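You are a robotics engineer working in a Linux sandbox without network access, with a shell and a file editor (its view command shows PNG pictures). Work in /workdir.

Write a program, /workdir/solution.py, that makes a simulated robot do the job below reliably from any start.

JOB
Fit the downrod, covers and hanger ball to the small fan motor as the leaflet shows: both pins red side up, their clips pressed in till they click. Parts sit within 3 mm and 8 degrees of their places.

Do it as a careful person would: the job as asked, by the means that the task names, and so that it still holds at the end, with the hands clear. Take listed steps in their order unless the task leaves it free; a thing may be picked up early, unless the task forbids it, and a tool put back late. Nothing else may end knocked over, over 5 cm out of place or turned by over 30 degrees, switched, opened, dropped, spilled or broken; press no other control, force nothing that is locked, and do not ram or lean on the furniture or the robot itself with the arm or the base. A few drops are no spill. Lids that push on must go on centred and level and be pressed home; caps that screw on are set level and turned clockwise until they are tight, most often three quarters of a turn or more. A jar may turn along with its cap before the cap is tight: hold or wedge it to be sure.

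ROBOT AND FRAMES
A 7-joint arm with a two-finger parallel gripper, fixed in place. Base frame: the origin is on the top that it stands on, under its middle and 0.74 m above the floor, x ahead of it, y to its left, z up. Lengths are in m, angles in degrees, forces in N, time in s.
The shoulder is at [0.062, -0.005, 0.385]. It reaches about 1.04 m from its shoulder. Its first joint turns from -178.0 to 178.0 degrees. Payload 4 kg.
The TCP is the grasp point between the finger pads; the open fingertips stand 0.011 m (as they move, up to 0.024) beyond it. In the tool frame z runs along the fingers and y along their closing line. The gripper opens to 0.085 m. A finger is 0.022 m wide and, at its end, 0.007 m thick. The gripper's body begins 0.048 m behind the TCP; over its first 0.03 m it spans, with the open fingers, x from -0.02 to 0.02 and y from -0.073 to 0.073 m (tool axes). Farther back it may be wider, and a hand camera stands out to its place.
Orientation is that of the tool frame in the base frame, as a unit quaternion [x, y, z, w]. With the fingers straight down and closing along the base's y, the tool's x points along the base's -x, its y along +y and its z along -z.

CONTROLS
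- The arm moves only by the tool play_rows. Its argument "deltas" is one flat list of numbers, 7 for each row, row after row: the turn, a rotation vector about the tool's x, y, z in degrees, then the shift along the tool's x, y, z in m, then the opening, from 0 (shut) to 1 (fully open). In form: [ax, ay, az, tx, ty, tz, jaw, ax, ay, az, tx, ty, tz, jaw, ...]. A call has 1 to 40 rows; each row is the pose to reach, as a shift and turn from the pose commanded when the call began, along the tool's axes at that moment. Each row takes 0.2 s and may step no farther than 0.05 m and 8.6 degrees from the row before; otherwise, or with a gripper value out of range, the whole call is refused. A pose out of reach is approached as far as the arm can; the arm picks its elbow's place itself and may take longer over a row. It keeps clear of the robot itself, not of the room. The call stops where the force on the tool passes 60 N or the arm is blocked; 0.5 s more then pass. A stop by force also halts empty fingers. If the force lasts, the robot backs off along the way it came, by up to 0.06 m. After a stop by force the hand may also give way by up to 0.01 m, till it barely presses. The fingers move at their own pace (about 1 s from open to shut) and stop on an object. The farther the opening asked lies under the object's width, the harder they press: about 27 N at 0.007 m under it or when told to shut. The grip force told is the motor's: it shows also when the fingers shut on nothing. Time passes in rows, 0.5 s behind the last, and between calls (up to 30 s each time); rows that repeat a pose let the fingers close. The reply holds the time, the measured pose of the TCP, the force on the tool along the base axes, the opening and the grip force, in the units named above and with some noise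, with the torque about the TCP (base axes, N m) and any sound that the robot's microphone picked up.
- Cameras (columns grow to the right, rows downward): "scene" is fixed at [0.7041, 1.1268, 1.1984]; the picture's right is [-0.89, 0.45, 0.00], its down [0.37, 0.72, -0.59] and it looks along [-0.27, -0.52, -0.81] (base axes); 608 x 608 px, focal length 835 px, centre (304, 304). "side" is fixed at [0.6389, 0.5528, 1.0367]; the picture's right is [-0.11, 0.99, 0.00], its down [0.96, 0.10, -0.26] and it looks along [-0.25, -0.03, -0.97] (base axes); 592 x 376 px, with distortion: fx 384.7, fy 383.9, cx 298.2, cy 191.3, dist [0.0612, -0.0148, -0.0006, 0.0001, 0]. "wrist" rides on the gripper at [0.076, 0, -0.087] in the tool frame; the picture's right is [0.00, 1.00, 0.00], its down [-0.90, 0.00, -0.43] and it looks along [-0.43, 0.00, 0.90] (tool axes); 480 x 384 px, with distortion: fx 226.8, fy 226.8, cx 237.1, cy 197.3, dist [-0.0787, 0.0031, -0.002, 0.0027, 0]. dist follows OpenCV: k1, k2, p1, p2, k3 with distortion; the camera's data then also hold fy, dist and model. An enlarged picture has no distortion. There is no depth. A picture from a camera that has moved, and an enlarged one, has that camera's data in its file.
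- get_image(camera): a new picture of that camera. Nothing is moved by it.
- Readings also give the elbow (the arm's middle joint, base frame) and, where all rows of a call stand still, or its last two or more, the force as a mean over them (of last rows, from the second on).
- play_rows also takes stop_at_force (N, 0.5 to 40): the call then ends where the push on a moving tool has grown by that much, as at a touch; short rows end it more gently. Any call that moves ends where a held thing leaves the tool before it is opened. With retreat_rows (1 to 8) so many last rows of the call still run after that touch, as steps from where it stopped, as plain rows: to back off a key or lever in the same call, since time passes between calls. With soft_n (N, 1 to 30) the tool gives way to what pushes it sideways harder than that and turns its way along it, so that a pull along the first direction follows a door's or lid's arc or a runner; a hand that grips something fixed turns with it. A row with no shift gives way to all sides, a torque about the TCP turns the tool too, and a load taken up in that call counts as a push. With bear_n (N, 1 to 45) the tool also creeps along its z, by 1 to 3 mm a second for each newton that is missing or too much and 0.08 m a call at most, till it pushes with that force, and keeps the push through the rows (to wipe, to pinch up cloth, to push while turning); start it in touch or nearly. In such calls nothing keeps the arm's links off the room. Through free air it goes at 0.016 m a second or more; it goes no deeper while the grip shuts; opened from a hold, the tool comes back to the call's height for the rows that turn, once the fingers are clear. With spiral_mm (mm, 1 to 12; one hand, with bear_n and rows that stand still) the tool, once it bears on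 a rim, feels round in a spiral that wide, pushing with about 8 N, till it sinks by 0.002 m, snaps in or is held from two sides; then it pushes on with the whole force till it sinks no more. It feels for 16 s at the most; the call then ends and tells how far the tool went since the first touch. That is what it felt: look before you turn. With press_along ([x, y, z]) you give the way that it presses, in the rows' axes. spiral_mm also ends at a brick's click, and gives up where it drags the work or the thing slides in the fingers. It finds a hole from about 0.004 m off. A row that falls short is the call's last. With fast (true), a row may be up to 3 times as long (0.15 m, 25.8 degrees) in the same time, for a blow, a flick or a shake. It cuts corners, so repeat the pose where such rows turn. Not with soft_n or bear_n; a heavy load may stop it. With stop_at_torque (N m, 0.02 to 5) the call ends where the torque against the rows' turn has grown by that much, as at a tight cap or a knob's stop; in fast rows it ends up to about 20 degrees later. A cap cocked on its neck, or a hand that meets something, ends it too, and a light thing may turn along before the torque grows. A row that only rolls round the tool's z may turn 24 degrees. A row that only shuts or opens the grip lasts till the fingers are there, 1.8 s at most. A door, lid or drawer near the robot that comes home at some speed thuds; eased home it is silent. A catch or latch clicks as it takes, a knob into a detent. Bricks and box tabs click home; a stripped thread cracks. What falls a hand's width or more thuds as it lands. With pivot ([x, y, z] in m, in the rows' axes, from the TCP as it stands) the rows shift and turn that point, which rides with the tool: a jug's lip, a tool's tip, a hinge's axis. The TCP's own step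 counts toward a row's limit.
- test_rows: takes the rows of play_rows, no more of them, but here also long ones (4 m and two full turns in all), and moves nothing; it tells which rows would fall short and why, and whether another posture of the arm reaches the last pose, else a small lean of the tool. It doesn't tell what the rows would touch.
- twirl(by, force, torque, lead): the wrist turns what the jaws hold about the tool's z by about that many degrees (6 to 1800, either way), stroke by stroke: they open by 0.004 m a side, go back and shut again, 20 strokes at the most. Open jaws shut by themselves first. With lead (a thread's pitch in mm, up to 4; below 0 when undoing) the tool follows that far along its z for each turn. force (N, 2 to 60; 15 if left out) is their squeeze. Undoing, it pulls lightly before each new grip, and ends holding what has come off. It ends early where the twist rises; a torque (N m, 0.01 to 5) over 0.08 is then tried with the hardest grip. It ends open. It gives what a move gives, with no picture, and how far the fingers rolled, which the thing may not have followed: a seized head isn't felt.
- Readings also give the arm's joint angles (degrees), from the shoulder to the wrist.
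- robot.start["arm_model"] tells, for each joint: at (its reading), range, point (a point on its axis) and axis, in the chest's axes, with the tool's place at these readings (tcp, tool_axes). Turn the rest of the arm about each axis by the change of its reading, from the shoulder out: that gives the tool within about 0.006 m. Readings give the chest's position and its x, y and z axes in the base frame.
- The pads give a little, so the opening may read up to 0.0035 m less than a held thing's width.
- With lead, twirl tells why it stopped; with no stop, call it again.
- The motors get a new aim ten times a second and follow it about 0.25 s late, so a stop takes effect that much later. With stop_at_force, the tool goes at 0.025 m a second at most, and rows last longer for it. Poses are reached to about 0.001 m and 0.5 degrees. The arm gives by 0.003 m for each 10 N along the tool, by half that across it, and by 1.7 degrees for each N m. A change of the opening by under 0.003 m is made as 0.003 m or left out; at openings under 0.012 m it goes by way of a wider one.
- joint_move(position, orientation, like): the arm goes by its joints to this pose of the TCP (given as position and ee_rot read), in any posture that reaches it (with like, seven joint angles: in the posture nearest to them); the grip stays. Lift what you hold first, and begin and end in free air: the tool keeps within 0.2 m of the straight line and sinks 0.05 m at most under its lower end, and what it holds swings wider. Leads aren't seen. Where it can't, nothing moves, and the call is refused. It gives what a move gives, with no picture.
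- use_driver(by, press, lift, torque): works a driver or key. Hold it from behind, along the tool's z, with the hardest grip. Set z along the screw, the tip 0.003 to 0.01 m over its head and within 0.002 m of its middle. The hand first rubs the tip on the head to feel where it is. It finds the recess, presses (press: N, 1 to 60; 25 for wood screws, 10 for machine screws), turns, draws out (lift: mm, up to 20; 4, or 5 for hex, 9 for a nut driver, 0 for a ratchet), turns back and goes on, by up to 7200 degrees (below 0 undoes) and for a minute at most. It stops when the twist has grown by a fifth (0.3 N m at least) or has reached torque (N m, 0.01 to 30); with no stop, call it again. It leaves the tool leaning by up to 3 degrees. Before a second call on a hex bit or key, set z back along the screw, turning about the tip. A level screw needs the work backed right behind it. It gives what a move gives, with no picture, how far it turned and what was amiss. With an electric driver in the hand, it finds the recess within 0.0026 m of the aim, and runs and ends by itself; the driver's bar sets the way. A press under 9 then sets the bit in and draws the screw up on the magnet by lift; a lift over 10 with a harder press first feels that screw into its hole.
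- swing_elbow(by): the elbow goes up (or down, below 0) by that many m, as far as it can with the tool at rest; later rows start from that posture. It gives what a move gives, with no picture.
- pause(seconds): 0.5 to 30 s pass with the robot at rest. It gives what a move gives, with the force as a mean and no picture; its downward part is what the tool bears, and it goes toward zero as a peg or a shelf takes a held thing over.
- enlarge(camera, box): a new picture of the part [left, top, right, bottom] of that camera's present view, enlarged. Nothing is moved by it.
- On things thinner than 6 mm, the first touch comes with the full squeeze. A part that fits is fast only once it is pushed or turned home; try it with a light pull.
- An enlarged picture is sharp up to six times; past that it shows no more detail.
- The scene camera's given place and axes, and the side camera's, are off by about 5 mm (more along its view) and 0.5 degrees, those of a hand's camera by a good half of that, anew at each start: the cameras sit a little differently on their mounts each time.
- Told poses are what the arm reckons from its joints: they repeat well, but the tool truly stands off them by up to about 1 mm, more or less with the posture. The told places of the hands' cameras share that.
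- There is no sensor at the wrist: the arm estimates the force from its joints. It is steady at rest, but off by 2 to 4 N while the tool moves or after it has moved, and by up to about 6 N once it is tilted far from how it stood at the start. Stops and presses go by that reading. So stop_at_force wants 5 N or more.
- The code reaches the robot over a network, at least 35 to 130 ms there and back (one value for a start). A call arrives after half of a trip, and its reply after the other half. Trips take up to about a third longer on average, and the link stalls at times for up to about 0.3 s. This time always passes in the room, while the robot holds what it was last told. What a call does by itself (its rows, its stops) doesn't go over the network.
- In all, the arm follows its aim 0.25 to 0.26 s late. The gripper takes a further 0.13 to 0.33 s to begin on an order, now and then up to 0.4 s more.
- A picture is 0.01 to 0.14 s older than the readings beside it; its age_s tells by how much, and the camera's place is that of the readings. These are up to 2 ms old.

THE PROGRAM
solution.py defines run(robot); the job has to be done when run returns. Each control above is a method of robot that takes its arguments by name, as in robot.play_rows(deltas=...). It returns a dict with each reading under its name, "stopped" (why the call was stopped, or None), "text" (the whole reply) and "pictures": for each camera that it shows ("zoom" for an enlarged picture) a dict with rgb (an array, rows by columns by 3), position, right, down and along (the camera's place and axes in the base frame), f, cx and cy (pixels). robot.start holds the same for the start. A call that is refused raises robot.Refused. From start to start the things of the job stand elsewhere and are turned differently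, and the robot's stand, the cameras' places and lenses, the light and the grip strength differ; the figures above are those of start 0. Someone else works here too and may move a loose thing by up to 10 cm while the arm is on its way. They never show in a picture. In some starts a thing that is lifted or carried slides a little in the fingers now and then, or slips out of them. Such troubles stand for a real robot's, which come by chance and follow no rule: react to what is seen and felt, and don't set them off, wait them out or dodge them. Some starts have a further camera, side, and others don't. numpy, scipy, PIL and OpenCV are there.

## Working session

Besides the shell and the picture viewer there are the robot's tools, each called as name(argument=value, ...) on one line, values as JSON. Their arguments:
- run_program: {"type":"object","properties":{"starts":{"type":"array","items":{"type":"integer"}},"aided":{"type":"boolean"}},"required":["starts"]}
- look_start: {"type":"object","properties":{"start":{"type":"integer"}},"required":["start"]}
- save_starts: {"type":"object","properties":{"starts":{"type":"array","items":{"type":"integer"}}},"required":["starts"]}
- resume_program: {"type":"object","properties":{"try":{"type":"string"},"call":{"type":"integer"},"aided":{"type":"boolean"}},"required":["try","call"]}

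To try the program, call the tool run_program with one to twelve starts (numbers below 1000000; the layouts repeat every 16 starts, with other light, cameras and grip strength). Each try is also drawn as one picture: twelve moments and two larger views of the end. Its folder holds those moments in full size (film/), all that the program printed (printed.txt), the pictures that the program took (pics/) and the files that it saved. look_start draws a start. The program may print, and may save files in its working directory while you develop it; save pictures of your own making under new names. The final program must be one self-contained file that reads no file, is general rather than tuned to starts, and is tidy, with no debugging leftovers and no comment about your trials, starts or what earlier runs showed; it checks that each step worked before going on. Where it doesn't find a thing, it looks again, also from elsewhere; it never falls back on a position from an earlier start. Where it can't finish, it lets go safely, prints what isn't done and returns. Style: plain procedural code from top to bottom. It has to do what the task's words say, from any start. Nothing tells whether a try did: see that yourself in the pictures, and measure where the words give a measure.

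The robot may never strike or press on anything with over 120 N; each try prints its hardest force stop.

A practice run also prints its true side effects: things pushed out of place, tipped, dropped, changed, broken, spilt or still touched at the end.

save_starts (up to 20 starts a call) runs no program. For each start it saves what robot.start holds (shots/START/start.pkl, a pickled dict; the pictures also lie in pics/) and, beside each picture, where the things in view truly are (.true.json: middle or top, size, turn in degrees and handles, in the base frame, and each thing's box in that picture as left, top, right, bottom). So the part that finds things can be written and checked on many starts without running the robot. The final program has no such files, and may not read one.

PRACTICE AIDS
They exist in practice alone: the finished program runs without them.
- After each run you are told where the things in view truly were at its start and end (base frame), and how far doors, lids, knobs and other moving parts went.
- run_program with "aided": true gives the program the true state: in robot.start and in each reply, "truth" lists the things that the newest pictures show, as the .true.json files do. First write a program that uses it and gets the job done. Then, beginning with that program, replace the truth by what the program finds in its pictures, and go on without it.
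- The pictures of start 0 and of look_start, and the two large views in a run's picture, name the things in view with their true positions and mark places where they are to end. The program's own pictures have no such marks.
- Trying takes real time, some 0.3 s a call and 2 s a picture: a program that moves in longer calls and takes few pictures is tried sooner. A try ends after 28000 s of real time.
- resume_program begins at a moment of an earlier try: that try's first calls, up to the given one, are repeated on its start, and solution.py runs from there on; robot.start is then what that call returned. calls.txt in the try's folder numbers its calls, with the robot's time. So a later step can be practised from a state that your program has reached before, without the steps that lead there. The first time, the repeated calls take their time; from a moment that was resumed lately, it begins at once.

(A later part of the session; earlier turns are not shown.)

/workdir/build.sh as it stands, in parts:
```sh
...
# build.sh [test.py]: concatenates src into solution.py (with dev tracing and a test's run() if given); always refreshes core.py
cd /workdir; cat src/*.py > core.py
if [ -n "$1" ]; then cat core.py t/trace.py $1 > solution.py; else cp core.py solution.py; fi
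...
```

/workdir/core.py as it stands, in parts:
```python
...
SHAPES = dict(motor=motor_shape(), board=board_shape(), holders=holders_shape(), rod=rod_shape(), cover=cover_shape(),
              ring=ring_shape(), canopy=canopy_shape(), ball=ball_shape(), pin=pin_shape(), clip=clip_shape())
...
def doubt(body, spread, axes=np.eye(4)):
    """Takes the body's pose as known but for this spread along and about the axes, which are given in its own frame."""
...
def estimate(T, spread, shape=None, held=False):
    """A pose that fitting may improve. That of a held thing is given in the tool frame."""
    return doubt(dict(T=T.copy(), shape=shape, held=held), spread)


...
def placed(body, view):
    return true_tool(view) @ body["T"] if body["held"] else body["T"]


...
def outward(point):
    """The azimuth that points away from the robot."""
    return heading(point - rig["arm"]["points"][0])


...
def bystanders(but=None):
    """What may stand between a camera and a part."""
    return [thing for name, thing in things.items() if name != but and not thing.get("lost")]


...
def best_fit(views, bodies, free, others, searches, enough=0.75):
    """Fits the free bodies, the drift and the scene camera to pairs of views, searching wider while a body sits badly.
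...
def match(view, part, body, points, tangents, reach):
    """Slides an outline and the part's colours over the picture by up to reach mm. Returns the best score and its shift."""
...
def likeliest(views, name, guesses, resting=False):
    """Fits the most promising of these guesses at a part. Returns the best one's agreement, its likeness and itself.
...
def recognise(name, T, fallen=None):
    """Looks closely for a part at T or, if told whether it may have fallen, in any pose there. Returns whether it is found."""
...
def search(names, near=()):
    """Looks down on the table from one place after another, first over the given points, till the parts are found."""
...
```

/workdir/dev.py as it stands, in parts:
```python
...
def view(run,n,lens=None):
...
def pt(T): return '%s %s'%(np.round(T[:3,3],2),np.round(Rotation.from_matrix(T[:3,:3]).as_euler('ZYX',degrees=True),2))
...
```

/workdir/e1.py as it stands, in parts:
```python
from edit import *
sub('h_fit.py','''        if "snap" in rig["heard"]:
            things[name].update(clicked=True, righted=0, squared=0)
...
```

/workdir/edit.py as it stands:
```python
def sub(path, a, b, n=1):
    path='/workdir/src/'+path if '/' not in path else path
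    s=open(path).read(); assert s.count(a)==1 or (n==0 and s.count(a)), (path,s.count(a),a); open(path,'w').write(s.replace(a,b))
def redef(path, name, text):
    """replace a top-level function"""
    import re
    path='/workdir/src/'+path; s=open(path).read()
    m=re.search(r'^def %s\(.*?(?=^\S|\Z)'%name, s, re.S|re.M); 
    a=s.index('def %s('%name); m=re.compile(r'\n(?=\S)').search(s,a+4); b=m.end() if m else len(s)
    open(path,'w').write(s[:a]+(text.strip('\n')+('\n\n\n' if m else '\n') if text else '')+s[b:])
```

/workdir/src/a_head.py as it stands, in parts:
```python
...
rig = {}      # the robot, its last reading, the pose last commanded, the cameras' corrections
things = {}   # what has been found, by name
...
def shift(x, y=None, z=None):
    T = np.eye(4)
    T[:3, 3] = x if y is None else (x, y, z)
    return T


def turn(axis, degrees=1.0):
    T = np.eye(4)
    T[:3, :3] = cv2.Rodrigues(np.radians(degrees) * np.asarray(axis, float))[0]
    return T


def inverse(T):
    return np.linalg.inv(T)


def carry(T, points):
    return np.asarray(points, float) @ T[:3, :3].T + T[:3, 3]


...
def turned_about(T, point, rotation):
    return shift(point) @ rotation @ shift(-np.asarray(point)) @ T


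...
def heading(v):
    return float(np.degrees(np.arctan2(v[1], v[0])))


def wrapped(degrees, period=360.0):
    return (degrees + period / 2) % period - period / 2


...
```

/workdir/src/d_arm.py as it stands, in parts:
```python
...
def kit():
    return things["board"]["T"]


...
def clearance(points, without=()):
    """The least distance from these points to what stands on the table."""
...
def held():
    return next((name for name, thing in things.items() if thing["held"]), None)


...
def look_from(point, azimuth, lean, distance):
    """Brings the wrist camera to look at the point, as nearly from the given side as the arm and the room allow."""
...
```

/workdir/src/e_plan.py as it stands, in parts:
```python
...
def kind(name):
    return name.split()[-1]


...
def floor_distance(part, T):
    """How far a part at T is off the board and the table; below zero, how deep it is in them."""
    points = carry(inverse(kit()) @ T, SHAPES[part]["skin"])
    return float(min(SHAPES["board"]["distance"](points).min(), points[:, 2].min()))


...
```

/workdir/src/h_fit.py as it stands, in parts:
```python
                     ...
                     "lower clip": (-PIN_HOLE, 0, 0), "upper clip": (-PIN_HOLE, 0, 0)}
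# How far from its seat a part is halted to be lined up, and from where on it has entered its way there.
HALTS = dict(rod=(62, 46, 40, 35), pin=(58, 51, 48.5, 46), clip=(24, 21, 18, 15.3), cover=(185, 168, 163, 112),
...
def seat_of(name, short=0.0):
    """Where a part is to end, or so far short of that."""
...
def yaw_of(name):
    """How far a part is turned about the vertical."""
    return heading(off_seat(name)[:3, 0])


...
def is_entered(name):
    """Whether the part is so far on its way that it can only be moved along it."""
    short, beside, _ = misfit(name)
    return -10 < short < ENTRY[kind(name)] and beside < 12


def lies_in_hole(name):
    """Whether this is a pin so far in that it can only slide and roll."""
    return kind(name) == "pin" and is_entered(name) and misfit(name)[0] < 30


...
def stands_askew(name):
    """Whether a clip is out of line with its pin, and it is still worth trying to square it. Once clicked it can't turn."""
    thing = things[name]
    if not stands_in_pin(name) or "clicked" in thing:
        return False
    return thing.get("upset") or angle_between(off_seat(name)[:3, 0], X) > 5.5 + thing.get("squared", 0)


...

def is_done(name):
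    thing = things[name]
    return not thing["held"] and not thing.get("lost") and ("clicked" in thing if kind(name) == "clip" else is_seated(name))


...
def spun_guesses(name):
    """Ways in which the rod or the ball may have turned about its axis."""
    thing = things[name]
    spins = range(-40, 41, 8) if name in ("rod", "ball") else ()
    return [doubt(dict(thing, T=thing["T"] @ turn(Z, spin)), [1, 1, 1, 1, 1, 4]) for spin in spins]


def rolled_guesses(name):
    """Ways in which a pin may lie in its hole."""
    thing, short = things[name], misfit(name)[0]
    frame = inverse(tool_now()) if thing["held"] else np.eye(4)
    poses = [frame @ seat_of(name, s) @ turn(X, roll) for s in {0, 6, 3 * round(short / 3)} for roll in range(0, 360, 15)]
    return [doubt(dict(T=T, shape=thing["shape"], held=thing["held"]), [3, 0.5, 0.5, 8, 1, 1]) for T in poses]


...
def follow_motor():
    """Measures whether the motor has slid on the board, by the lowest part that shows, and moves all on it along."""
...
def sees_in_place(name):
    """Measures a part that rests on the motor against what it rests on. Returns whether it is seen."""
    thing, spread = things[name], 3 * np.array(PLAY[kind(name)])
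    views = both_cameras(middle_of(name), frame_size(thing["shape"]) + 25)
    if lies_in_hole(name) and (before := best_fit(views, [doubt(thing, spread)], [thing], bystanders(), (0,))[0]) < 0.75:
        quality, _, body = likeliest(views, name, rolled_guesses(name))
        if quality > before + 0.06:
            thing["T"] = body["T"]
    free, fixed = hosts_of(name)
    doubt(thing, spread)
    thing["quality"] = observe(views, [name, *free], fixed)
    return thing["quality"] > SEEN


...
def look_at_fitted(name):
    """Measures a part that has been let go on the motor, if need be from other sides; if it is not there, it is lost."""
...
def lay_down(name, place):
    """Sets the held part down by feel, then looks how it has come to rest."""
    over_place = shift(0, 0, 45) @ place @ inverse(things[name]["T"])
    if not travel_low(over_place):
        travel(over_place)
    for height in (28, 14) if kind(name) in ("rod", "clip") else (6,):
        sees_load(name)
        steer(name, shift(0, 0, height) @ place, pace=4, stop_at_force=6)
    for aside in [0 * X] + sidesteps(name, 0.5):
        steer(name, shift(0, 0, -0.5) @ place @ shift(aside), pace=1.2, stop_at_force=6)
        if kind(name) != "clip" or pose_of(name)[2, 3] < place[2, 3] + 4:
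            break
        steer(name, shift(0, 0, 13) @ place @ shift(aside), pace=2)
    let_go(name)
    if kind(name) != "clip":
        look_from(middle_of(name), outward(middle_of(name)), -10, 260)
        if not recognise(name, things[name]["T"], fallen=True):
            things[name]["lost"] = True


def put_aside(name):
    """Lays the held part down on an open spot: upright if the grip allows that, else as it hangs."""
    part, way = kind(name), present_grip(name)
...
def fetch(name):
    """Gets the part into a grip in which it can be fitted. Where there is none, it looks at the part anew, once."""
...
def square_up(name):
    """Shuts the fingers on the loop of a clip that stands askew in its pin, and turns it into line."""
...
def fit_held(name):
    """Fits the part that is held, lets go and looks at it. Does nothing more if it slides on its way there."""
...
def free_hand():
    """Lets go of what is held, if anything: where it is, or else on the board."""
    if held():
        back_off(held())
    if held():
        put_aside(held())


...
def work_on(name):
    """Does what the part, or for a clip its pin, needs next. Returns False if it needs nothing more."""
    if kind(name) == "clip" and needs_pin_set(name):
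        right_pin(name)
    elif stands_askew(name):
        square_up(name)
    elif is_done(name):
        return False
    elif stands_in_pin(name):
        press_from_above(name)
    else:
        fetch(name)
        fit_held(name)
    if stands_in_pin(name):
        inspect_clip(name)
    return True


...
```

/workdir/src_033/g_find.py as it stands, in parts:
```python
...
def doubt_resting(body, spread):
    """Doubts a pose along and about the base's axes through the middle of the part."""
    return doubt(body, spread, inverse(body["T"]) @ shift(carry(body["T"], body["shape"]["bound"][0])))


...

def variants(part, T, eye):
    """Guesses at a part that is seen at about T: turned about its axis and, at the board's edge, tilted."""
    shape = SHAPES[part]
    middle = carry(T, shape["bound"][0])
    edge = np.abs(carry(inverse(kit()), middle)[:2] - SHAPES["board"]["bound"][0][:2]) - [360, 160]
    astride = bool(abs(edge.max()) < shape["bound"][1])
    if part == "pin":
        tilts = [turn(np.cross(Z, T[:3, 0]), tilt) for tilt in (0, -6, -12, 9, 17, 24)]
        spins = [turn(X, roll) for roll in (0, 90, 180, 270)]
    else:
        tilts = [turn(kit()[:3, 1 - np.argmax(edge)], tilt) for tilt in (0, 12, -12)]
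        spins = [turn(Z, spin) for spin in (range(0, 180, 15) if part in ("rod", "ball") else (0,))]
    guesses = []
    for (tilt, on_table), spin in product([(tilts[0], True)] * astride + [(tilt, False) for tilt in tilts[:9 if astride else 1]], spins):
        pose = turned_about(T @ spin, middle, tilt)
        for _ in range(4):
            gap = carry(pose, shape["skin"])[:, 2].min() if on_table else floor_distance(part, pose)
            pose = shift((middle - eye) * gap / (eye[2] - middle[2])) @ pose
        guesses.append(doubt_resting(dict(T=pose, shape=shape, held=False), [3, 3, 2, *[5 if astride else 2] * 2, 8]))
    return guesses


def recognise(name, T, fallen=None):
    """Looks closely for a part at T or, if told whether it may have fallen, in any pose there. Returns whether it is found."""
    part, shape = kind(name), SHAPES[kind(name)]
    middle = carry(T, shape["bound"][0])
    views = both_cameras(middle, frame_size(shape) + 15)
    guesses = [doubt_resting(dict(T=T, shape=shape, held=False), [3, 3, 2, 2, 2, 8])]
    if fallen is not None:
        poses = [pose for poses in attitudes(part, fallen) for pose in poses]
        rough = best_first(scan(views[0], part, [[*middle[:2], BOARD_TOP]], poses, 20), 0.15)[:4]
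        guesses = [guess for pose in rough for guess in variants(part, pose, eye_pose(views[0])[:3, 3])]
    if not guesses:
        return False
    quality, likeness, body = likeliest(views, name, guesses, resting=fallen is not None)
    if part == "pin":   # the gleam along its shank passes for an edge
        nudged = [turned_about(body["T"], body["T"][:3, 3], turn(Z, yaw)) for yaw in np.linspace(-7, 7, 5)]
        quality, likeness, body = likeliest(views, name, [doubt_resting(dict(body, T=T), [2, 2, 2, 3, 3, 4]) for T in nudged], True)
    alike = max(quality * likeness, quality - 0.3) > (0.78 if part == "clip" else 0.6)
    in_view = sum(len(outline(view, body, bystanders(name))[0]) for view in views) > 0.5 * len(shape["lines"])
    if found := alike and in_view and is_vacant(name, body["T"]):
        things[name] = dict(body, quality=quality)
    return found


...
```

```bash
cd /workdir; cat > /tmp/ed.py <<'EOF'
import sys; sys.path.insert(0,'/workdir')
from edit import *
sub('h_fit.py','''    if lies_in_hole(name) and (before := best_fit(views, [doubt(thing, spread)], [thing], bystanders(), (0,))[0]) < 0.75:
        quality, _, body = likeliest(views, name, rolled_guesses(name))
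''','''    guesses, fair = (rolled_guesses(name), 0.75) if lies_in_hole(name) else (spun_guesses(name), 0.85)
    if guesses and (before := best_fit(views, [doubt(thing, spread)], [thing], bystanders(), (0,))[0]) < fair:
        quality, _, body = likeliest(views, name, guesses)
''')
EOF
python3 /tmp/ed.py; ./build.sh; cat t/lean1.py; cat > t/spun.py <<'EOF'
# t.spun RUN id... : fits spun guesses of the ball to a pair of views
import sys
from dev import *
run=sys.argv[1]
for n in map(int,sys.argv[2:]):
    w=view(run,n); s=view(run,n+1,rig['lens']); s['drift']=w['drift']; things.clear()
    for nm,(T,h) in w['things'].items(): things[nm]=estimate(T,[1]*6,SHAPES[nm.split()[-1]],h)
    b=things['ball']; before=best_fit([w,s],[doubt(b,[1,1,1,1,1,2])],[b],bystanders(),(0,))[0]
    q,l,body=likeliest([w,s],'ball',spun_guesses('ball'))
    K=inverse(kit()); tr=[round(wrapped(t['yaw']-heading(kit()[:3,0]),180)) for t in w['truth'] or [] if 'ball' in t['name']]
    print(n,'held' if b['held'] else 'rest','before %.2f yaw %.1f'%(before,heading((K@placed(b,w))[:3,0])),'after %.2f l %.2f yaw %.1f'%(q,l,heading((K@placed(body,w))[:3,0])),'true',tr)
EOF
python3 -m t.spun 033_start247 199 203 205 211 217 219 227 231; python3 -m t.spun 033_start242 212 215 241;  grep -n "view .* wrist\|TROUBLE\|^>>" runs/033_start237/log.txt | awk -F: -v a=$(grep -n "slide_home upper pin" runs/033_start237/log.txt | head -1| cut -d: -f1) '$1>a' | cut -d: -f2 | tr -d '\n' | cut -c1-1500
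```

```text
from dev import *
def scene(run,n):
    v=view(run,n); things.clear()
    for k,(T,h) in v['things'].items(): things[k]=dict(T=T,held=h,shape=SHAPES[k.split()[-1]])
    return v
def P(p,e):
    T=shift(np.array(p,float)); T[:3,:3]=Rotation.from_euler('ZYX',e,degrees=True).as_matrix(); return kit()@T
def report(T,q):
    q=settle_near(T,q); L=links(q,40); d=np.array([clearance(p[None],['table','board']) for p in L]); k=d.argmin()
    print('  arm_clr %.0f'%arm_clearance(q),'hand %.0f'%clearance(carry(T,hand_points(12)),['table','board','holders']),'axis dist %.0f at link %d frac %.2f'%(d[k],k//40,k%40/39),carry(inverse(kit()),L[k]).round(),'behind tcp',carry(inverse(T),L[k]).round(),q.round())
v=scene('032_start234',192); q=rig['joints']
for s in np.linspace(0,1,7): report(P(np.array([96.6,-201.3,77.2])*(1-s)+s*np.array([147.9,-134.7,82.5]),[-51.5,-44.4,-166.9]),q)
for z in (100,130,160,190): report(P([148,-133,z],[-51.5,-44.4,-166.9]),q)
v=scene('027_start203',298); q=rig['joints']; print(q)
for z in (293,260,234,174): report(P([-4.3,10.4,z],[-30.6,-42.6,179.6]),q)
199 held before 0.87 yaw -29.8 after 0.87 l 1.00 yaw -30.0 true [-30]
203 held before 0.76 yaw 0.8 after 0.93 l 0.98 yaw -11.4 true [-11]
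205 held before 0.75 yaw 3.0 after 0.95 l 0.98 yaw -11.3 true [-11]
211 held before 0.72 yaw 0.9 after 0.94 l 0.94 yaw -13.4 true [-13]
217 held before 0.73 yaw 0.6 after 0.95 l 0.97 yaw -13.5 true [-13]
219 rest before 0.76 yaw 0.6 after 0.96 l 1.00 yaw -13.6 true [-14]
227 rest before 0.00 yaw 1.0 after 0.00 l 1.00 yaw -39.0 true [-14]
231 rest before 0.22 yaw 1.0 after 0.26 l 0.40 yaw 27.1 true [-14]
212 rest before 0.94 yaw -1.2 after 0.94 l 0.98 yaw -1.3 true [-1]
215 rest before 0.95 yaw -1.2 after 0.95 l 0.97 yaw -1.4 true [-1]
241 rest before 0.90 yaw -0.6 after 0.91 l 1.00 yaw -0.6 true [-1]
   view 233 wrist   view 235 wrist   view 237 wrist   view 239 wrist   view 241 wrist   view 243 wrist   view 245 wrist   view 247 wrist   view 249 wrist   view 251 wrist   view 253 wrist   view 255 wrist   view 257 wrist   view 259 wrist   view 261 wrist   view 263 wrist   view 265 wrist   view 267 wrist   view 269 wrist   view 271 wrist   view 273 wrist   view 275 wrist   view 277 wrist   view 279 wrist   view 281 wrist   view 283 wrist   view 285 wrist   view 287 wristTROUBLE the upper pin does not slide home>> recover upper pin>> put_aside upper pin>> lay_down upper pin   view 289 wrist>> let_go upper pin   view 291 wrist>> pick upper pin   view 293 wrist   view 295 wrist>> lift upper pin   view 297 wrist>> bring_in upper pin   view 299 wrist>> show_pin upper pin   view 303 wrist   view 305 wrist   view 307 wrist>> bring_in upper pin   view 309 wrist>> show_pin upper pin   view 313 wrist   view 315 wrist   view 317 wrist   view 319 wrist>> slide_home upper pin   view 321 wrist   view 323 wrist   view 325 wrist   view 327 wrist   view 329 wrist   view 331 wrist   view 333 wrist   view 335 wrist   view 337 wrist   view 339 wrist   view 341 wrist   view 343 wrist   view 345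 wrist   view 347 wrist   view 349 wrist   view 351 wrist   view 353 wrist   view 355 wrist   view 357 wrist>> let_go upper pin   view 359 wrist   view 361 wrist   view 363 wrist   view 365 wrist>> search   view 367 wrist   view 368 wrist   view 370 wrist   view 371 wrist   view 372 wrist>> search   view 3
```

```bash
cd /workdir; cat > /tmp/ed.py <<'EOF'
import sys; sys.path.insert(0,'/workdir')
from edit import *
sub('h_fit.py','''# How far from its seat a part is halted''','''# The loose part whose cross holes a pin has to find.
PIERCED = {"lower pin": "rod", "upper pin": "ball"}
# How far from its seat a part is halted''')
sub('h_fit.py','''def is_done(name):''','''def is_barred(name):
    """Whether this is a pin whose cross holes have turned away before it is in."""
    return name in PIERCED and not is_entered(name) and abs(wrapped(yaw_of(PIERCED[name]), 180)) > 4


def is_done(name):''')
sub('h_fit.py','''    if kind(name) != "clip":
        if not held() and is_entered(name):
            look_at_fitted(name)
    elif''','''    if kind(name) != "clip":
        if not held() and is_entered(name):
            look_at_fitted(name)
        if name in PIERCED and (things[name].get("lost") or not is_entered(name)):
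            look_from(seat_of(name)[:3, 3], outward(seat_of(name)[:3, 3]), -5, 220)
            follow_motor()
            sees_in_place(PIERCED[name])
    elif''')
sub('h_fit.py','''    elif stands_askew(name):
        square_up(name)
''','''    elif stands_askew(name):
        square_up(name)
    elif is_barred(name):
        free_hand()
        fetch(PIERCED[name])
        fit_held(PIERCED[name])
''')
redef('g_find.py','variants','''
def tilts_at(name, T):
    """How a part that is seen at about T may be tilted: over the board's edge, or propped on something beside it."""
    middle, radius = things_bound(name, T)
    edge = np.abs(carry(inverse(kit()), middle)[:2] - SHAPES["board"]["bound"][0][:2]) - [360, 160]
    astride, propped = abs(edge.max()) < radius, clearance(middle[None], [name, "board", "table"]) < 0.9 * radius
    if kind(name) == "pin":
        return [turn(np.cross(Z, T[:3, 0]), tilt) for tilt in (-6, -12, 9, 17, 24) if astride or propped]
    over_edge = [turn(kit()[:3, 1 - np.argmax(edge)], tilt) for tilt in (12, -12) if astride]
    return over_edge + [turn(turn(Z, a)[:3, 0], tilt) for a in range(0, 360, 45) for tilt in (15, 30) if propped]


def variants(name, T, eye):
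    """Guesses at a part that is seen at about T: turned about its axis, tilted, on the board or on the table."""
    part, shape, tilts = kind(name), SHAPES[kind(name)], tilts_at(name, T)
    middle, level, guesses = carry(T, shape["bound"][0]), np.eye(4), []
    spins = [turn(X, roll) for roll in (0, 90, 180, 270)] if part == "pin" else [
        turn(Z, spin) for spin in (range(0, 180, 15) if part in ("rod", "ball") else (0,))]
    lies = [(level, False)] + [(tilt, False) for tilt in tilts] + ([(level, True)] if tilts else [])
    for (tilt, on_table), spin in product(lies, spins):
        pose = turned_about(T @ spin, middle, tilt)
        for _ in range(4):
            gap = carry(pose, shape["skin"])[:, 2].min() if on_table else floor_distance(part, pose)
            pose = shift((middle - eye) * gap / (eye[2] - middle[2])) @ pose
        guesses.append(doubt_resting(dict(T=pose, shape=shape, held=False), [3, 3, 2, *[5 if tilts else 2] * 2, 8]))
    return guesses
'''.replace('''things_bound(name, T)''','''carry(T, SHAPES[kind(name)]["bound"][0]), SHAPES[kind(name)]["bound"][1]'''))
sub('g_find.py','variants(part, pose, eye','variants(name, pose, eye')
EOF
python3 /tmp/ed.py; ./build.sh; ./sl.sh 033_start238 "search" 30 2 | cut -c1-200 | grep -v "^ #"; ls t
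```

```text
>> search
 v51 v52LIKELIEST lower pin of 16 q 0.88 colour 0.93 [115.2 -140.5 15.5] [150.2 -5.7 179] cpu 3
LIKELIEST lower pin of 5 q 0.89 colour 0.93 [115.3 -140.3 15.2] [150.2 -5.6 179.2] cpu 2
RECOGNISE lower pin True True [128.5 -148.9 20] [-118.8 90 -178.9] cpu 5
PLAN lower pin cpu 0 None
PLAN lower pin cpu 2 ('[23.7 -0 15.6] [180 -35 180]', 'w 12 cost 3', 'direct short 0 roll 0')
>> pick lower pin
 v54 ok ['lower pin'] [] 0.88 [[0.83, 1.0], [0.92, 1.0]]  lower pin  [253.3 -183.6 14.7] [137.1 -19 0.1] 
 v56 ok ['lower pin'] [] 0.84 [[0.78, 1.0], [0.89, 0.58]]  lower pin  [253 -183.7 15.2] [137.4 -19.3 1] 
>> lift lower pin
 v58 ok ['lower pin'] [] 0.78 [[0.83, 1.0], [0.73, 0.71]]  lower pin  [193 -79.2 59.2] [136.7 -19.2 0.7] 
>> bring_in lower pin
b1.py
c1.py
c2.py
cal1.py
cal2.py
cams.py
cap.py
catch2.py
catches.py
clip1.py
clipsum.py
col1.py
col2.py
collect.py
collect2.py
collect3.py
crop.py
cyaw.py
cyaw2.py
dbg.py
dbg1.py
dbg2.py
dbg3.py
dbg4.py
dbg5.py
duck.py
endst.py
entry.py
fit1.py
fit2.py
fit3.py
fit4.py
full.py
hold.py
insp.py
j1.py
j2.py
j3.py
jm.py
kit1.py
knock.py
lean1.py
lens.pkl
lowroll.py
lowroll2.py
lowsign.py
mech.py
mock.py
moved.py
o1.py
o2.py
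o3.py
off.py
offs.py
p10.py
p11.py
p12.py
p13.py
p3.py
p5.py
p6.py
p7.py
p8.py
p9.py
pinst.py
plan1.py
plan2.py
press.py
press2.py
press3.py
q1.py
q2.py
r1.py
r2.py
rec2.py
rec3.py
red1.py
red2.py
resume.py
scan1.py
servo.py
show.py
sign.py
slide.py
slips.py
smoke.py
spin.py
spun.py
sq1.py
stick.py
stress.py
sw1.py
sw2.py
sw3.py
sw4.py
sw5.py
tpin.py
tr1.py
tr2.py
tr3.py
trace.py
upin.py
v212.py
v222.py
when.py
yaw1.py
yaws.py
```

```bash
cd /workdir; cat t/rec3.py; grep -n "RECOGNISE ring\|LIKELIEST ring\|view .* wrist" runs/033_start238/log.txt | grep -B2 "RECOGNISE" | grep -v "^--" | cut -c1-150 | head -24
```

```text
import sys,glob,re,os
from dev import *
out={}
for f in sorted(glob.glob('runs/0[12][0-9]_*/log.txt')):
    if int(f[5:8])<25: continue
    L=open(f).read().split('\n')
    for i,(a,b) in enumerate(zip(L,L[1:])):
        if a.startswith('LIKELIEST') and b.startswith('RECOGNISE') and re.search(r'(True|False) (True|False|None)',b)[1]=='True':
            m=re.match(r'LIKELIEST (.*) of \d+ q ([\d.]+) colour ([\d.]+) \[(.*)\] \[(.*)\] cpu',a); K=m[1].split()[-1]
            n=int(re.search(r'view (\d+) scene',L[i-1])[1]); run=f.split('/')[1]
            w=view(run,n-1); lens=rig['lens']; s=view(run,n,lens); s['drift']=w['drift']
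            things.clear(); things.update({k:dict(T=T,held=h,shape=SHAPES[k.split()[-1]]) for k,(T,h) in w['things'].items()})
            p,e=np.array(m[4].split(),float),np.array(m[5].split(),float)
            T=kit()@shift(p)@turn(Z,e[0])@turn(Y,e[1])@turn(X,e[2]); things.pop(m[1],None)
            body=dict(T=T,shape=SHAPES[K],held=False)
            sh=[round(len(outline(v,body,bystanders())[0])/len(body['shape']['lines']),2) for v in (w,s)]
            out.setdefault(K,[]).append((round(sum(sh),2),sh,run,n,m[2],p.tolist()))
for k,v in out.items():
    print(k,len(v),'median',sorted(v)[len(v)//2][0]); [print('  ',x) for x in sorted(v)[:4]]
92:   view 25 wrist
95:LIKELIEST ring of 4 q 0.95 colour 1.00 [-205.6 -179.3    8.8] [ 0.1  0.  -0.1] cpu 1
96:RECOGNISE ring True False [-204.5 -179.8    9. ] [ 0.1  0.  -0. ] cpu 1
735:   view 151 wrist
738:LIKELIEST ring of 1 q 0.59 colour 0.96 [-129.2 -132.8    9.6] [ 0.1 -0.1  1.9] cpu 1
739:RECOGNISE ring False True [-128.4 -132.7    9. ] [ 0.1  0.  -0. ] cpu 1
755:   view 155 wrist
758:LIKELIEST ring of 1 q 0.47 colour 0.90 [-129.4 -131.3   13.8] [0.1 1.7 1.6] cpu 1
759:RECOGNISE ring False True [-126.7 -134.7    9. ] [ 0.1  0.  -0. ] cpu 1
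761:   view 157 wrist
764:RECOGNISE ring False True [-205.6   41.2    9. ] [ 0.1  0.  -0. ] cpu 0
773:   view 160 wrist
776:LIKELIEST ring of 1 q 0.50 colour 0.92 [-131.9 -132.5    9.1] [ 0.1  3.5 -0.2] cpu 0
777:RECOGNISE ring False True [-131.6 -132.5    9. ] [ 0.1  0.  -0. ] cpu 1
793:   view 164 wrist
796:LIKELIEST ring of 1 q 0.39 colour 0.89 [-129.6 -131.5   13.3] [0.1 0.8 0.7] cpu 0
797:RECOGNISE ring False True [-123.3 -133.7    9. ] [ 0.1  0.  -0. ] cpu 1
806:   view 167 wrist
809:LIKELIEST ring of 1 q 0.34 colour 0.96 [-131.4 -133.5    9.7] [0.1 2.8 0.7] cpu 1
810:RECOGNISE ring False True [-132.5 -134.2    9. ] [ 0.1  0.  -0. ] cpu 1
819:   view 170 wrist
822:LIKELIEST ring of 1 q 0.38 colour 0.96 [-130.4 -133.3   10.9] [0.1 1.5 0.6] cpu 0
823:RECOGNISE ring False True [-129.  -135.5    9. ] [ 0.1  0.  -0. ] cpu 1
```

```bash
cd /workdir; cat > t/reco.py <<'EOF'
# t.reco [BATCH..] : replays every recognise(fallen is not None) call of these batches with the present code
import sys,glob,re,core,time
from dev import *
def nums(s): return [float(x) for x in re.findall(r'-?\d+\.?\d*',s)]
for b in sys.argv[1:]:
  for f in sorted(glob.glob(f'runs/{b}*/log.txt')):
    L=open(f).read().split('\n'); run=f.split('/')[1]; n=None
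    for i,l in enumerate(L):
        m=re.search(r'view (\d+) scene',l)
        if m: n=int(m[1])
        m=re.match(r'RECOGNISE (.*) (True|False) (True|False) \[(.*)\] \[(.*)\]',l)
        if not m: continue
        name=m[1]; w=view(run,n-1); s=view(run,n,rig['lens']); s['drift']=w['drift']
        things.clear(); things.update({k:dict(T=T,held=h,shape=SHAPES[k.split()[-1]]) for k,(T,h) in w['things'].items()})
        if name in things: things[name]['lost']=True
        p,e=nums(m[4]),nums(m[5]); T=kit()@shift(np.array(p))@turn(Z,e[0])@turn(Y,e[1])@turn(X,e[2])
        mid=carry(T,SHAPES[kind(name)]['bound'][0])
        if clearance(mid[None],[name,'board','table'])>0.9*SHAPES[kind(name)]['bound'][1]+5: continue
        core.both_cameras=lambda *a:[w,s]; t=time.process_time()
        r=core.recognise(name,T,m[3]=='True'); old=L[i-1][10:90] if L[i-1].startswith('LIKE') else ''
        tr=[(np.round(carry(inverse(kit()),1000*np.array(t_['centre']))).tolist(),t_.get('tilt')) for t_ in w['truth'] or [] if kind(name) in t_['name'] and np.linalg.norm(1000*np.array(t_['centre'])-mid)<40]
        print(run[:3],run[9:],n,'was',m[2],old,'| now',r,(pt(inverse(kit())@things[name]['T']),round(things[name]['quality'],2)) if r else '',tr,'cpu %.0f'%(time.process_time()-t),flush=True)
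EOF
python3 -m t.reco 033 032 031 2>&1 | cut -c1-230
```

```text
< truncated: earlier output is in /tmp/bash_jobs.1000/7c3150e03ff3/stdout >
 0.1] cpu 0 | now True ('[ 164.83 -124.77    7.76] [-44.91  -0.21   0.1 ]', 0.86) [([164.0, -123.0, 53.0], 0)] cpu 1
032 232 17 was True ball of 48 q 0.94 colour 0.97 [275.5  55.4   9.2] [150.   -0.1  -0.1] cpu 2 | now True ('[276.09  55.21   8.98] [150.18   0.03  -0.15]', 0.94) [([275.0, 56.0, 35.0], 0)] cpu 15
032 232 203 was False upper pin of 5 q 0.87 colour 0.95 [144.6 -95.1  19.4] [  -3.9   86.4 -126.5] cpu | now False  [] cpu 6
032 232 206 was False upper pin of 5 q 0.60 colour 0.85 [ 197.7 -140.8   20.6] [ -3.7  87.4 -64. ] cpu | now False  [] cpu 8
032 232 217 was False upper pin of 5 q 0.62 colour 0.79 [ 182.7 -156.    21. ] [171.5  88.   53.4] cpu | now False  [] cpu 7
032 233 17 was True ball of 48 q 0.94 colour 0.97 [276.   55.4   9.3] [-29.9   0.    0.2] cpu 3 | now True ('[276.87  55.04   9.07] [150.07   0.19  -0.25]', 0.94) [([275.0, 56.0, 35.0], 0)] cpu 19
032 234 17 was True ball of 48 q 0.85 colour 0.97 [276.3  54.9   9.6] [150.   -0.   -0.2] cpu 3 | now True ('[277.29  54.78   9.23] [150.09   0.15  -0.22]', 0.85) [([275.0, 56.0, 35.0], 0)] cpu 15
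032 235 17 was True ball of 48 q 0.88 colour 0.94 [277.2  56.    8.9] [-30.   -0.1   0.2] cpu 3 | now True ('[277.21  56.02   9.33] [-29.93  -0.2    0.16]', 0.88) [([274.0, 57.0, 35.0], 0)] cpu 27
031 175 17 was True ball of 48 q 0.90 colour 0.97 [276.2  55.7   9.4] [-30.    0.1   0.3] cpu 1 | now True ('[276.95  55.49   9.24] [-29.99  -0.01   0.26]', 0.9) [([275.0, 55.0, 35.0], 0)] cpu 16
031 212 17 was True ball of 48 q 0.92 colour 0.97 [275.9  54.8   9.3] [-30.    0.    0.1] cpu 1 | now True ('[276.57  54.39   9.09] [150.05   0.07  -0.04]', 0.92) [([273.0, 55.0, 35.0], 0)] cpu 16
031 218 17 was True ball of 48 q 0.95 colour 0.85 [275.5  57.4   9.2] [-29.8   0.3   0.3] cpu 2 | now True ('[276.63  58.4    9.46] [-29.55   0.18   0.26]', 0.94) [([274.0, 57.0, 35.0], 0)] cpu 17
031 218 71 was True lower pin of 5 q 0.90 colour 0.91 [-117.1 -119.2   16.4] [-67.3  -4.3  88.5] cpu | now True ('[-117.18 -119.     12.57] [-67.6   -3.21  87.74]', 0.9) [([-124.0, -105.0, 14.0], 90)] cpu 9
031 218 348 was False upper clip of 16 q 0.78 colour 1.00 [-225.6 -196.2    1.1] [89.1 -0.9  9. ] cpu  | now True ('[-219.39 -196.85   -0.53] [88.95 -0.88  5.35]', 0.79) [] cpu 1
031 218 363 was False upper clip of 16 q 0.75 colour 1.00 [-107.5 -192.8    0.3] [93.1 -1.5  1.9] cpu  | now False  [] cpu 2
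031 218 421 was True upper clip of 4 q 0.80 colour 1.00 [-143.6 -112.5   10.6] [-170.2  -84.2  117.8] | now True ('[-153.12 -112.5    27.84] [142.96 -60.44 156.18]', 0.99) [([-160.0, -91.0, 19.0], 117)] cpu 3
031 220 13 was True cover of 4 q 0.90 colour 0.98 [ 127.9 -168.1    9.2] [135.   -0.2   0.1] cpu 1 | now True ('[ 126.96 -167.94    9.44] [135.01  -0.23   0.19]', 0.91) [([130.0, -169.0, 53.0], 0)] cpu 2
031 220 17 was True ball of 48 q 0.96 colour 0.93 [274.6  55.5   9.6] [149.9  -0.1  -0.1] cpu 2 | now True ('[273.56  55.65   8.68] [149.9   -0.17   0.02]', 0.95) [([275.0, 55.0, 35.0], 0)] cpu 28
031 224 13 was True cover of 1 q 0.88 colour 0.99 [186.7 -19.3   8.8] [-89.9   0.    0.4] cpu 0 | now True ('[186.8  -20.15   8.73] [-89.89  -0.15   0.47]', 0.89) [([185.0, -19.0, 53.0], 0)] cpu 2
031 224 17 was True ball of 48 q 0.92 colour 0.97 [277.4  55.6   9.6] [-30.   -0.3   0.2] cpu 2 | now True ('[277.52  54.81   9.92] [149.95   0.43  -0.12]', 0.92) [([274.0, 56.0, 35.0], 0)] cpu 24
031 224 19 was True lower pin of 5 q 0.89 colour 0.91 [222.9 122.4  14.9] [-143.2  -13.9   -1.1] cpu | now True ('[222.95 121.79  14.49] [-143.09  -13.93   -1.18]', 0.89) [([232.0, 132.0, 12.0], 14)] cpu 6
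031 225 17 was True ball of 48 q 0.90 colour 0.97 [275.9  56.1   9.3] [-29.9  -0.    0.2] cpu 2 | now True ('[276.89  56.12   9.52] [-29.62  -0.2    0.35]', 0.91) [([275.0, 55.0, 35.0], 0)] cpu 16
031 226 13 was True cover of 1 q 0.76 colour 0.98 [ 192.4 -121.5    8. ] [-180.    -0.1   -0.2] cpu  | now True ('[ 191.69 -121.56    8.24] [-179.98   -0.3    -0.18]', 0.77) [([193.0, -122.0, 53.0], 0)] cpu 1
031
Still running in the background as job /tmp/bash_jobs.1000/7c3150e03ff3 (pid 16305).
```

```bash
cd /workdir; cat /tmp/bash_jobs.1000/7c3150e03ff3/stdout | wc -l; grep "033 238" /tmp/bash_jobs.1000/7c3150e03ff3/stdout | cut -c1-220 | head -30; echo; grep -E "was False.*now True|was True.*now False" /tmp/bash_jobs.1000/7c3150e03ff3/stdout | cut -c1-220 | head -30
```

```text
72
033 238 17 was True ball of 48 q 0.93 colour 0.96 [276.7  55.7   9.3] [150.    0.1  -0.2] cpu 2 | now True ('[276.65  55.16   9.47] [150.08   0.18  -0.2 ]', 0.93) [([274.0, 55.0, 35.0], 0)] cpu 17
033 238 152 was False ring of 1 q 0.59 colour 0.96 [-129.2 -132.8    9.6] [ 0.1 -0.1  1.9] cpu 1 | now True ('[-129.95 -131.41   17.94] [ 1.35 11.87 14.32]', 0.94) [([-131.0, -132.0, 23.0], 19)] cpu 1
033 238 156 was False ring of 1 q 0.47 colour 0.90 [-129.4 -131.3   13.8] [0.1 1.7 1.6] cpu 1 | now True ('[-129.94 -131.89   18.15] [ 1.35 11.88 14.2 ]', 0.92) [([-131.0, -132.0, 23.0], 19)] cpu 1
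033 238 158 was False  | now False  [] cpu 0
033 238 161 was False ring of 1 q 0.50 colour 0.92 [-131.9 -132.5    9.1] [ 0.1  3.5 -0.2] cpu 0 | now True ('[-129.65 -131.21   17.67] [ 1.37 11.96 14.41]', 0.94) [([-131.0, -132.0, 23.0], 19)] cpu 1
033 238 165 was False ring of 1 q 0.39 colour 0.89 [-129.6 -131.5   13.3] [0.1 0.8 0.7] cpu 0 | now True ('[-130.66 -131.86   18.07] [ 1.38 12.01 14.23]', 0.94) [([-131.0, -132.0, 23.0], 19)] cpu 1
033 238 168 was False ring of 1 q 0.34 colour 0.96 [-131.4 -133.5    9.7] [0.1 2.8 0.7] cpu 1 | now True ('[-128.77 -130.34   17.53] [ 1.33 11.78 14.47]', 0.95) [([-131.0, -132.0, 23.0], 19)] cpu 1
033 238 171 was False ring of 1 q 0.38 colour 0.96 [-130.4 -133.3   10.9] [0.1 1.5 0.6] cpu 0 | now True ('[-129.28 -131.12   18.28] [ 1.35 11.88 14.31]', 0.92) [([-131.0, -132.0, 23.0], 19)] cpu 1

033 237 373 was True upper pin of 5 q 0.66 colour 0.96 [-87.6  52.7  16.4] [ 60.5  -6.5 -88.9] cpu 2 | now False  [] cpu 4
033 238 152 was False ring of 1 q 0.59 colour 0.96 [-129.2 -132.8    9.6] [ 0.1 -0.1  1.9] cpu 1 | now True ('[-129.95 -131.41   17.94] [ 1.35 11.87 14.32]', 0.94) [([-131.0, -132.0, 23.0], 19)] cpu 1
033 238 156 was False ring of 1 q 0.47 colour 0.90 [-129.4 -131.3   13.8] [0.1 1.7 1.6] cpu 1 | now True ('[-129.94 -131.89   18.15] [ 1.35 11.88 14.2 ]', 0.92) [([-131.0, -132.0, 23.0], 19)] cpu 1
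033 238 161 was False ring of 1 q 0.50 colour 0.92 [-131.9 -132.5    9.1] [ 0.1  3.5 -0.2] cpu 0 | now True ('[-129.65 -131.21   17.67] [ 1.37 11.96 14.41]', 0.94) [([-131.0, -132.0, 23.0], 19)] cpu 1
033 238 165 was False ring of 1 q 0.39 colour 0.89 [-129.6 -131.5   13.3] [0.1 0.8 0.7] cpu 0 | now True ('[-130.66 -131.86   18.07] [ 1.38 12.01 14.23]', 0.94) [([-131.0, -132.0, 23.0], 19)] cpu 1
033 238 168 was False ring of 1 q 0.34 colour 0.96 [-131.4 -133.5    9.7] [0.1 2.8 0.7] cpu 1 | now True ('[-128.77 -130.34   17.53] [ 1.33 11.78 14.47]', 0.95) [([-131.0, -132.0, 23.0], 19)] cpu 1
033 238 171 was False ring of 1 q 0.38 colour 0.96 [-130.4 -133.3   10.9] [0.1 1.5 0.6] cpu 0 | now True ('[-129.28 -131.12   18.28] [ 1.35 11.88 14.31]', 0.92) [([-131.0, -132.0, 23.0], 19)] cpu 1
031 218 348 was False upper clip of 16 q 0.78 colour 1.00 [-225.6 -196.2    1.1] [89.1 -0.9  9. ] cpu  | now True ('[-219.39 -196.85   -0.53] [88.95 -0.88  5.35]', 0.79) [] cpu 1
```

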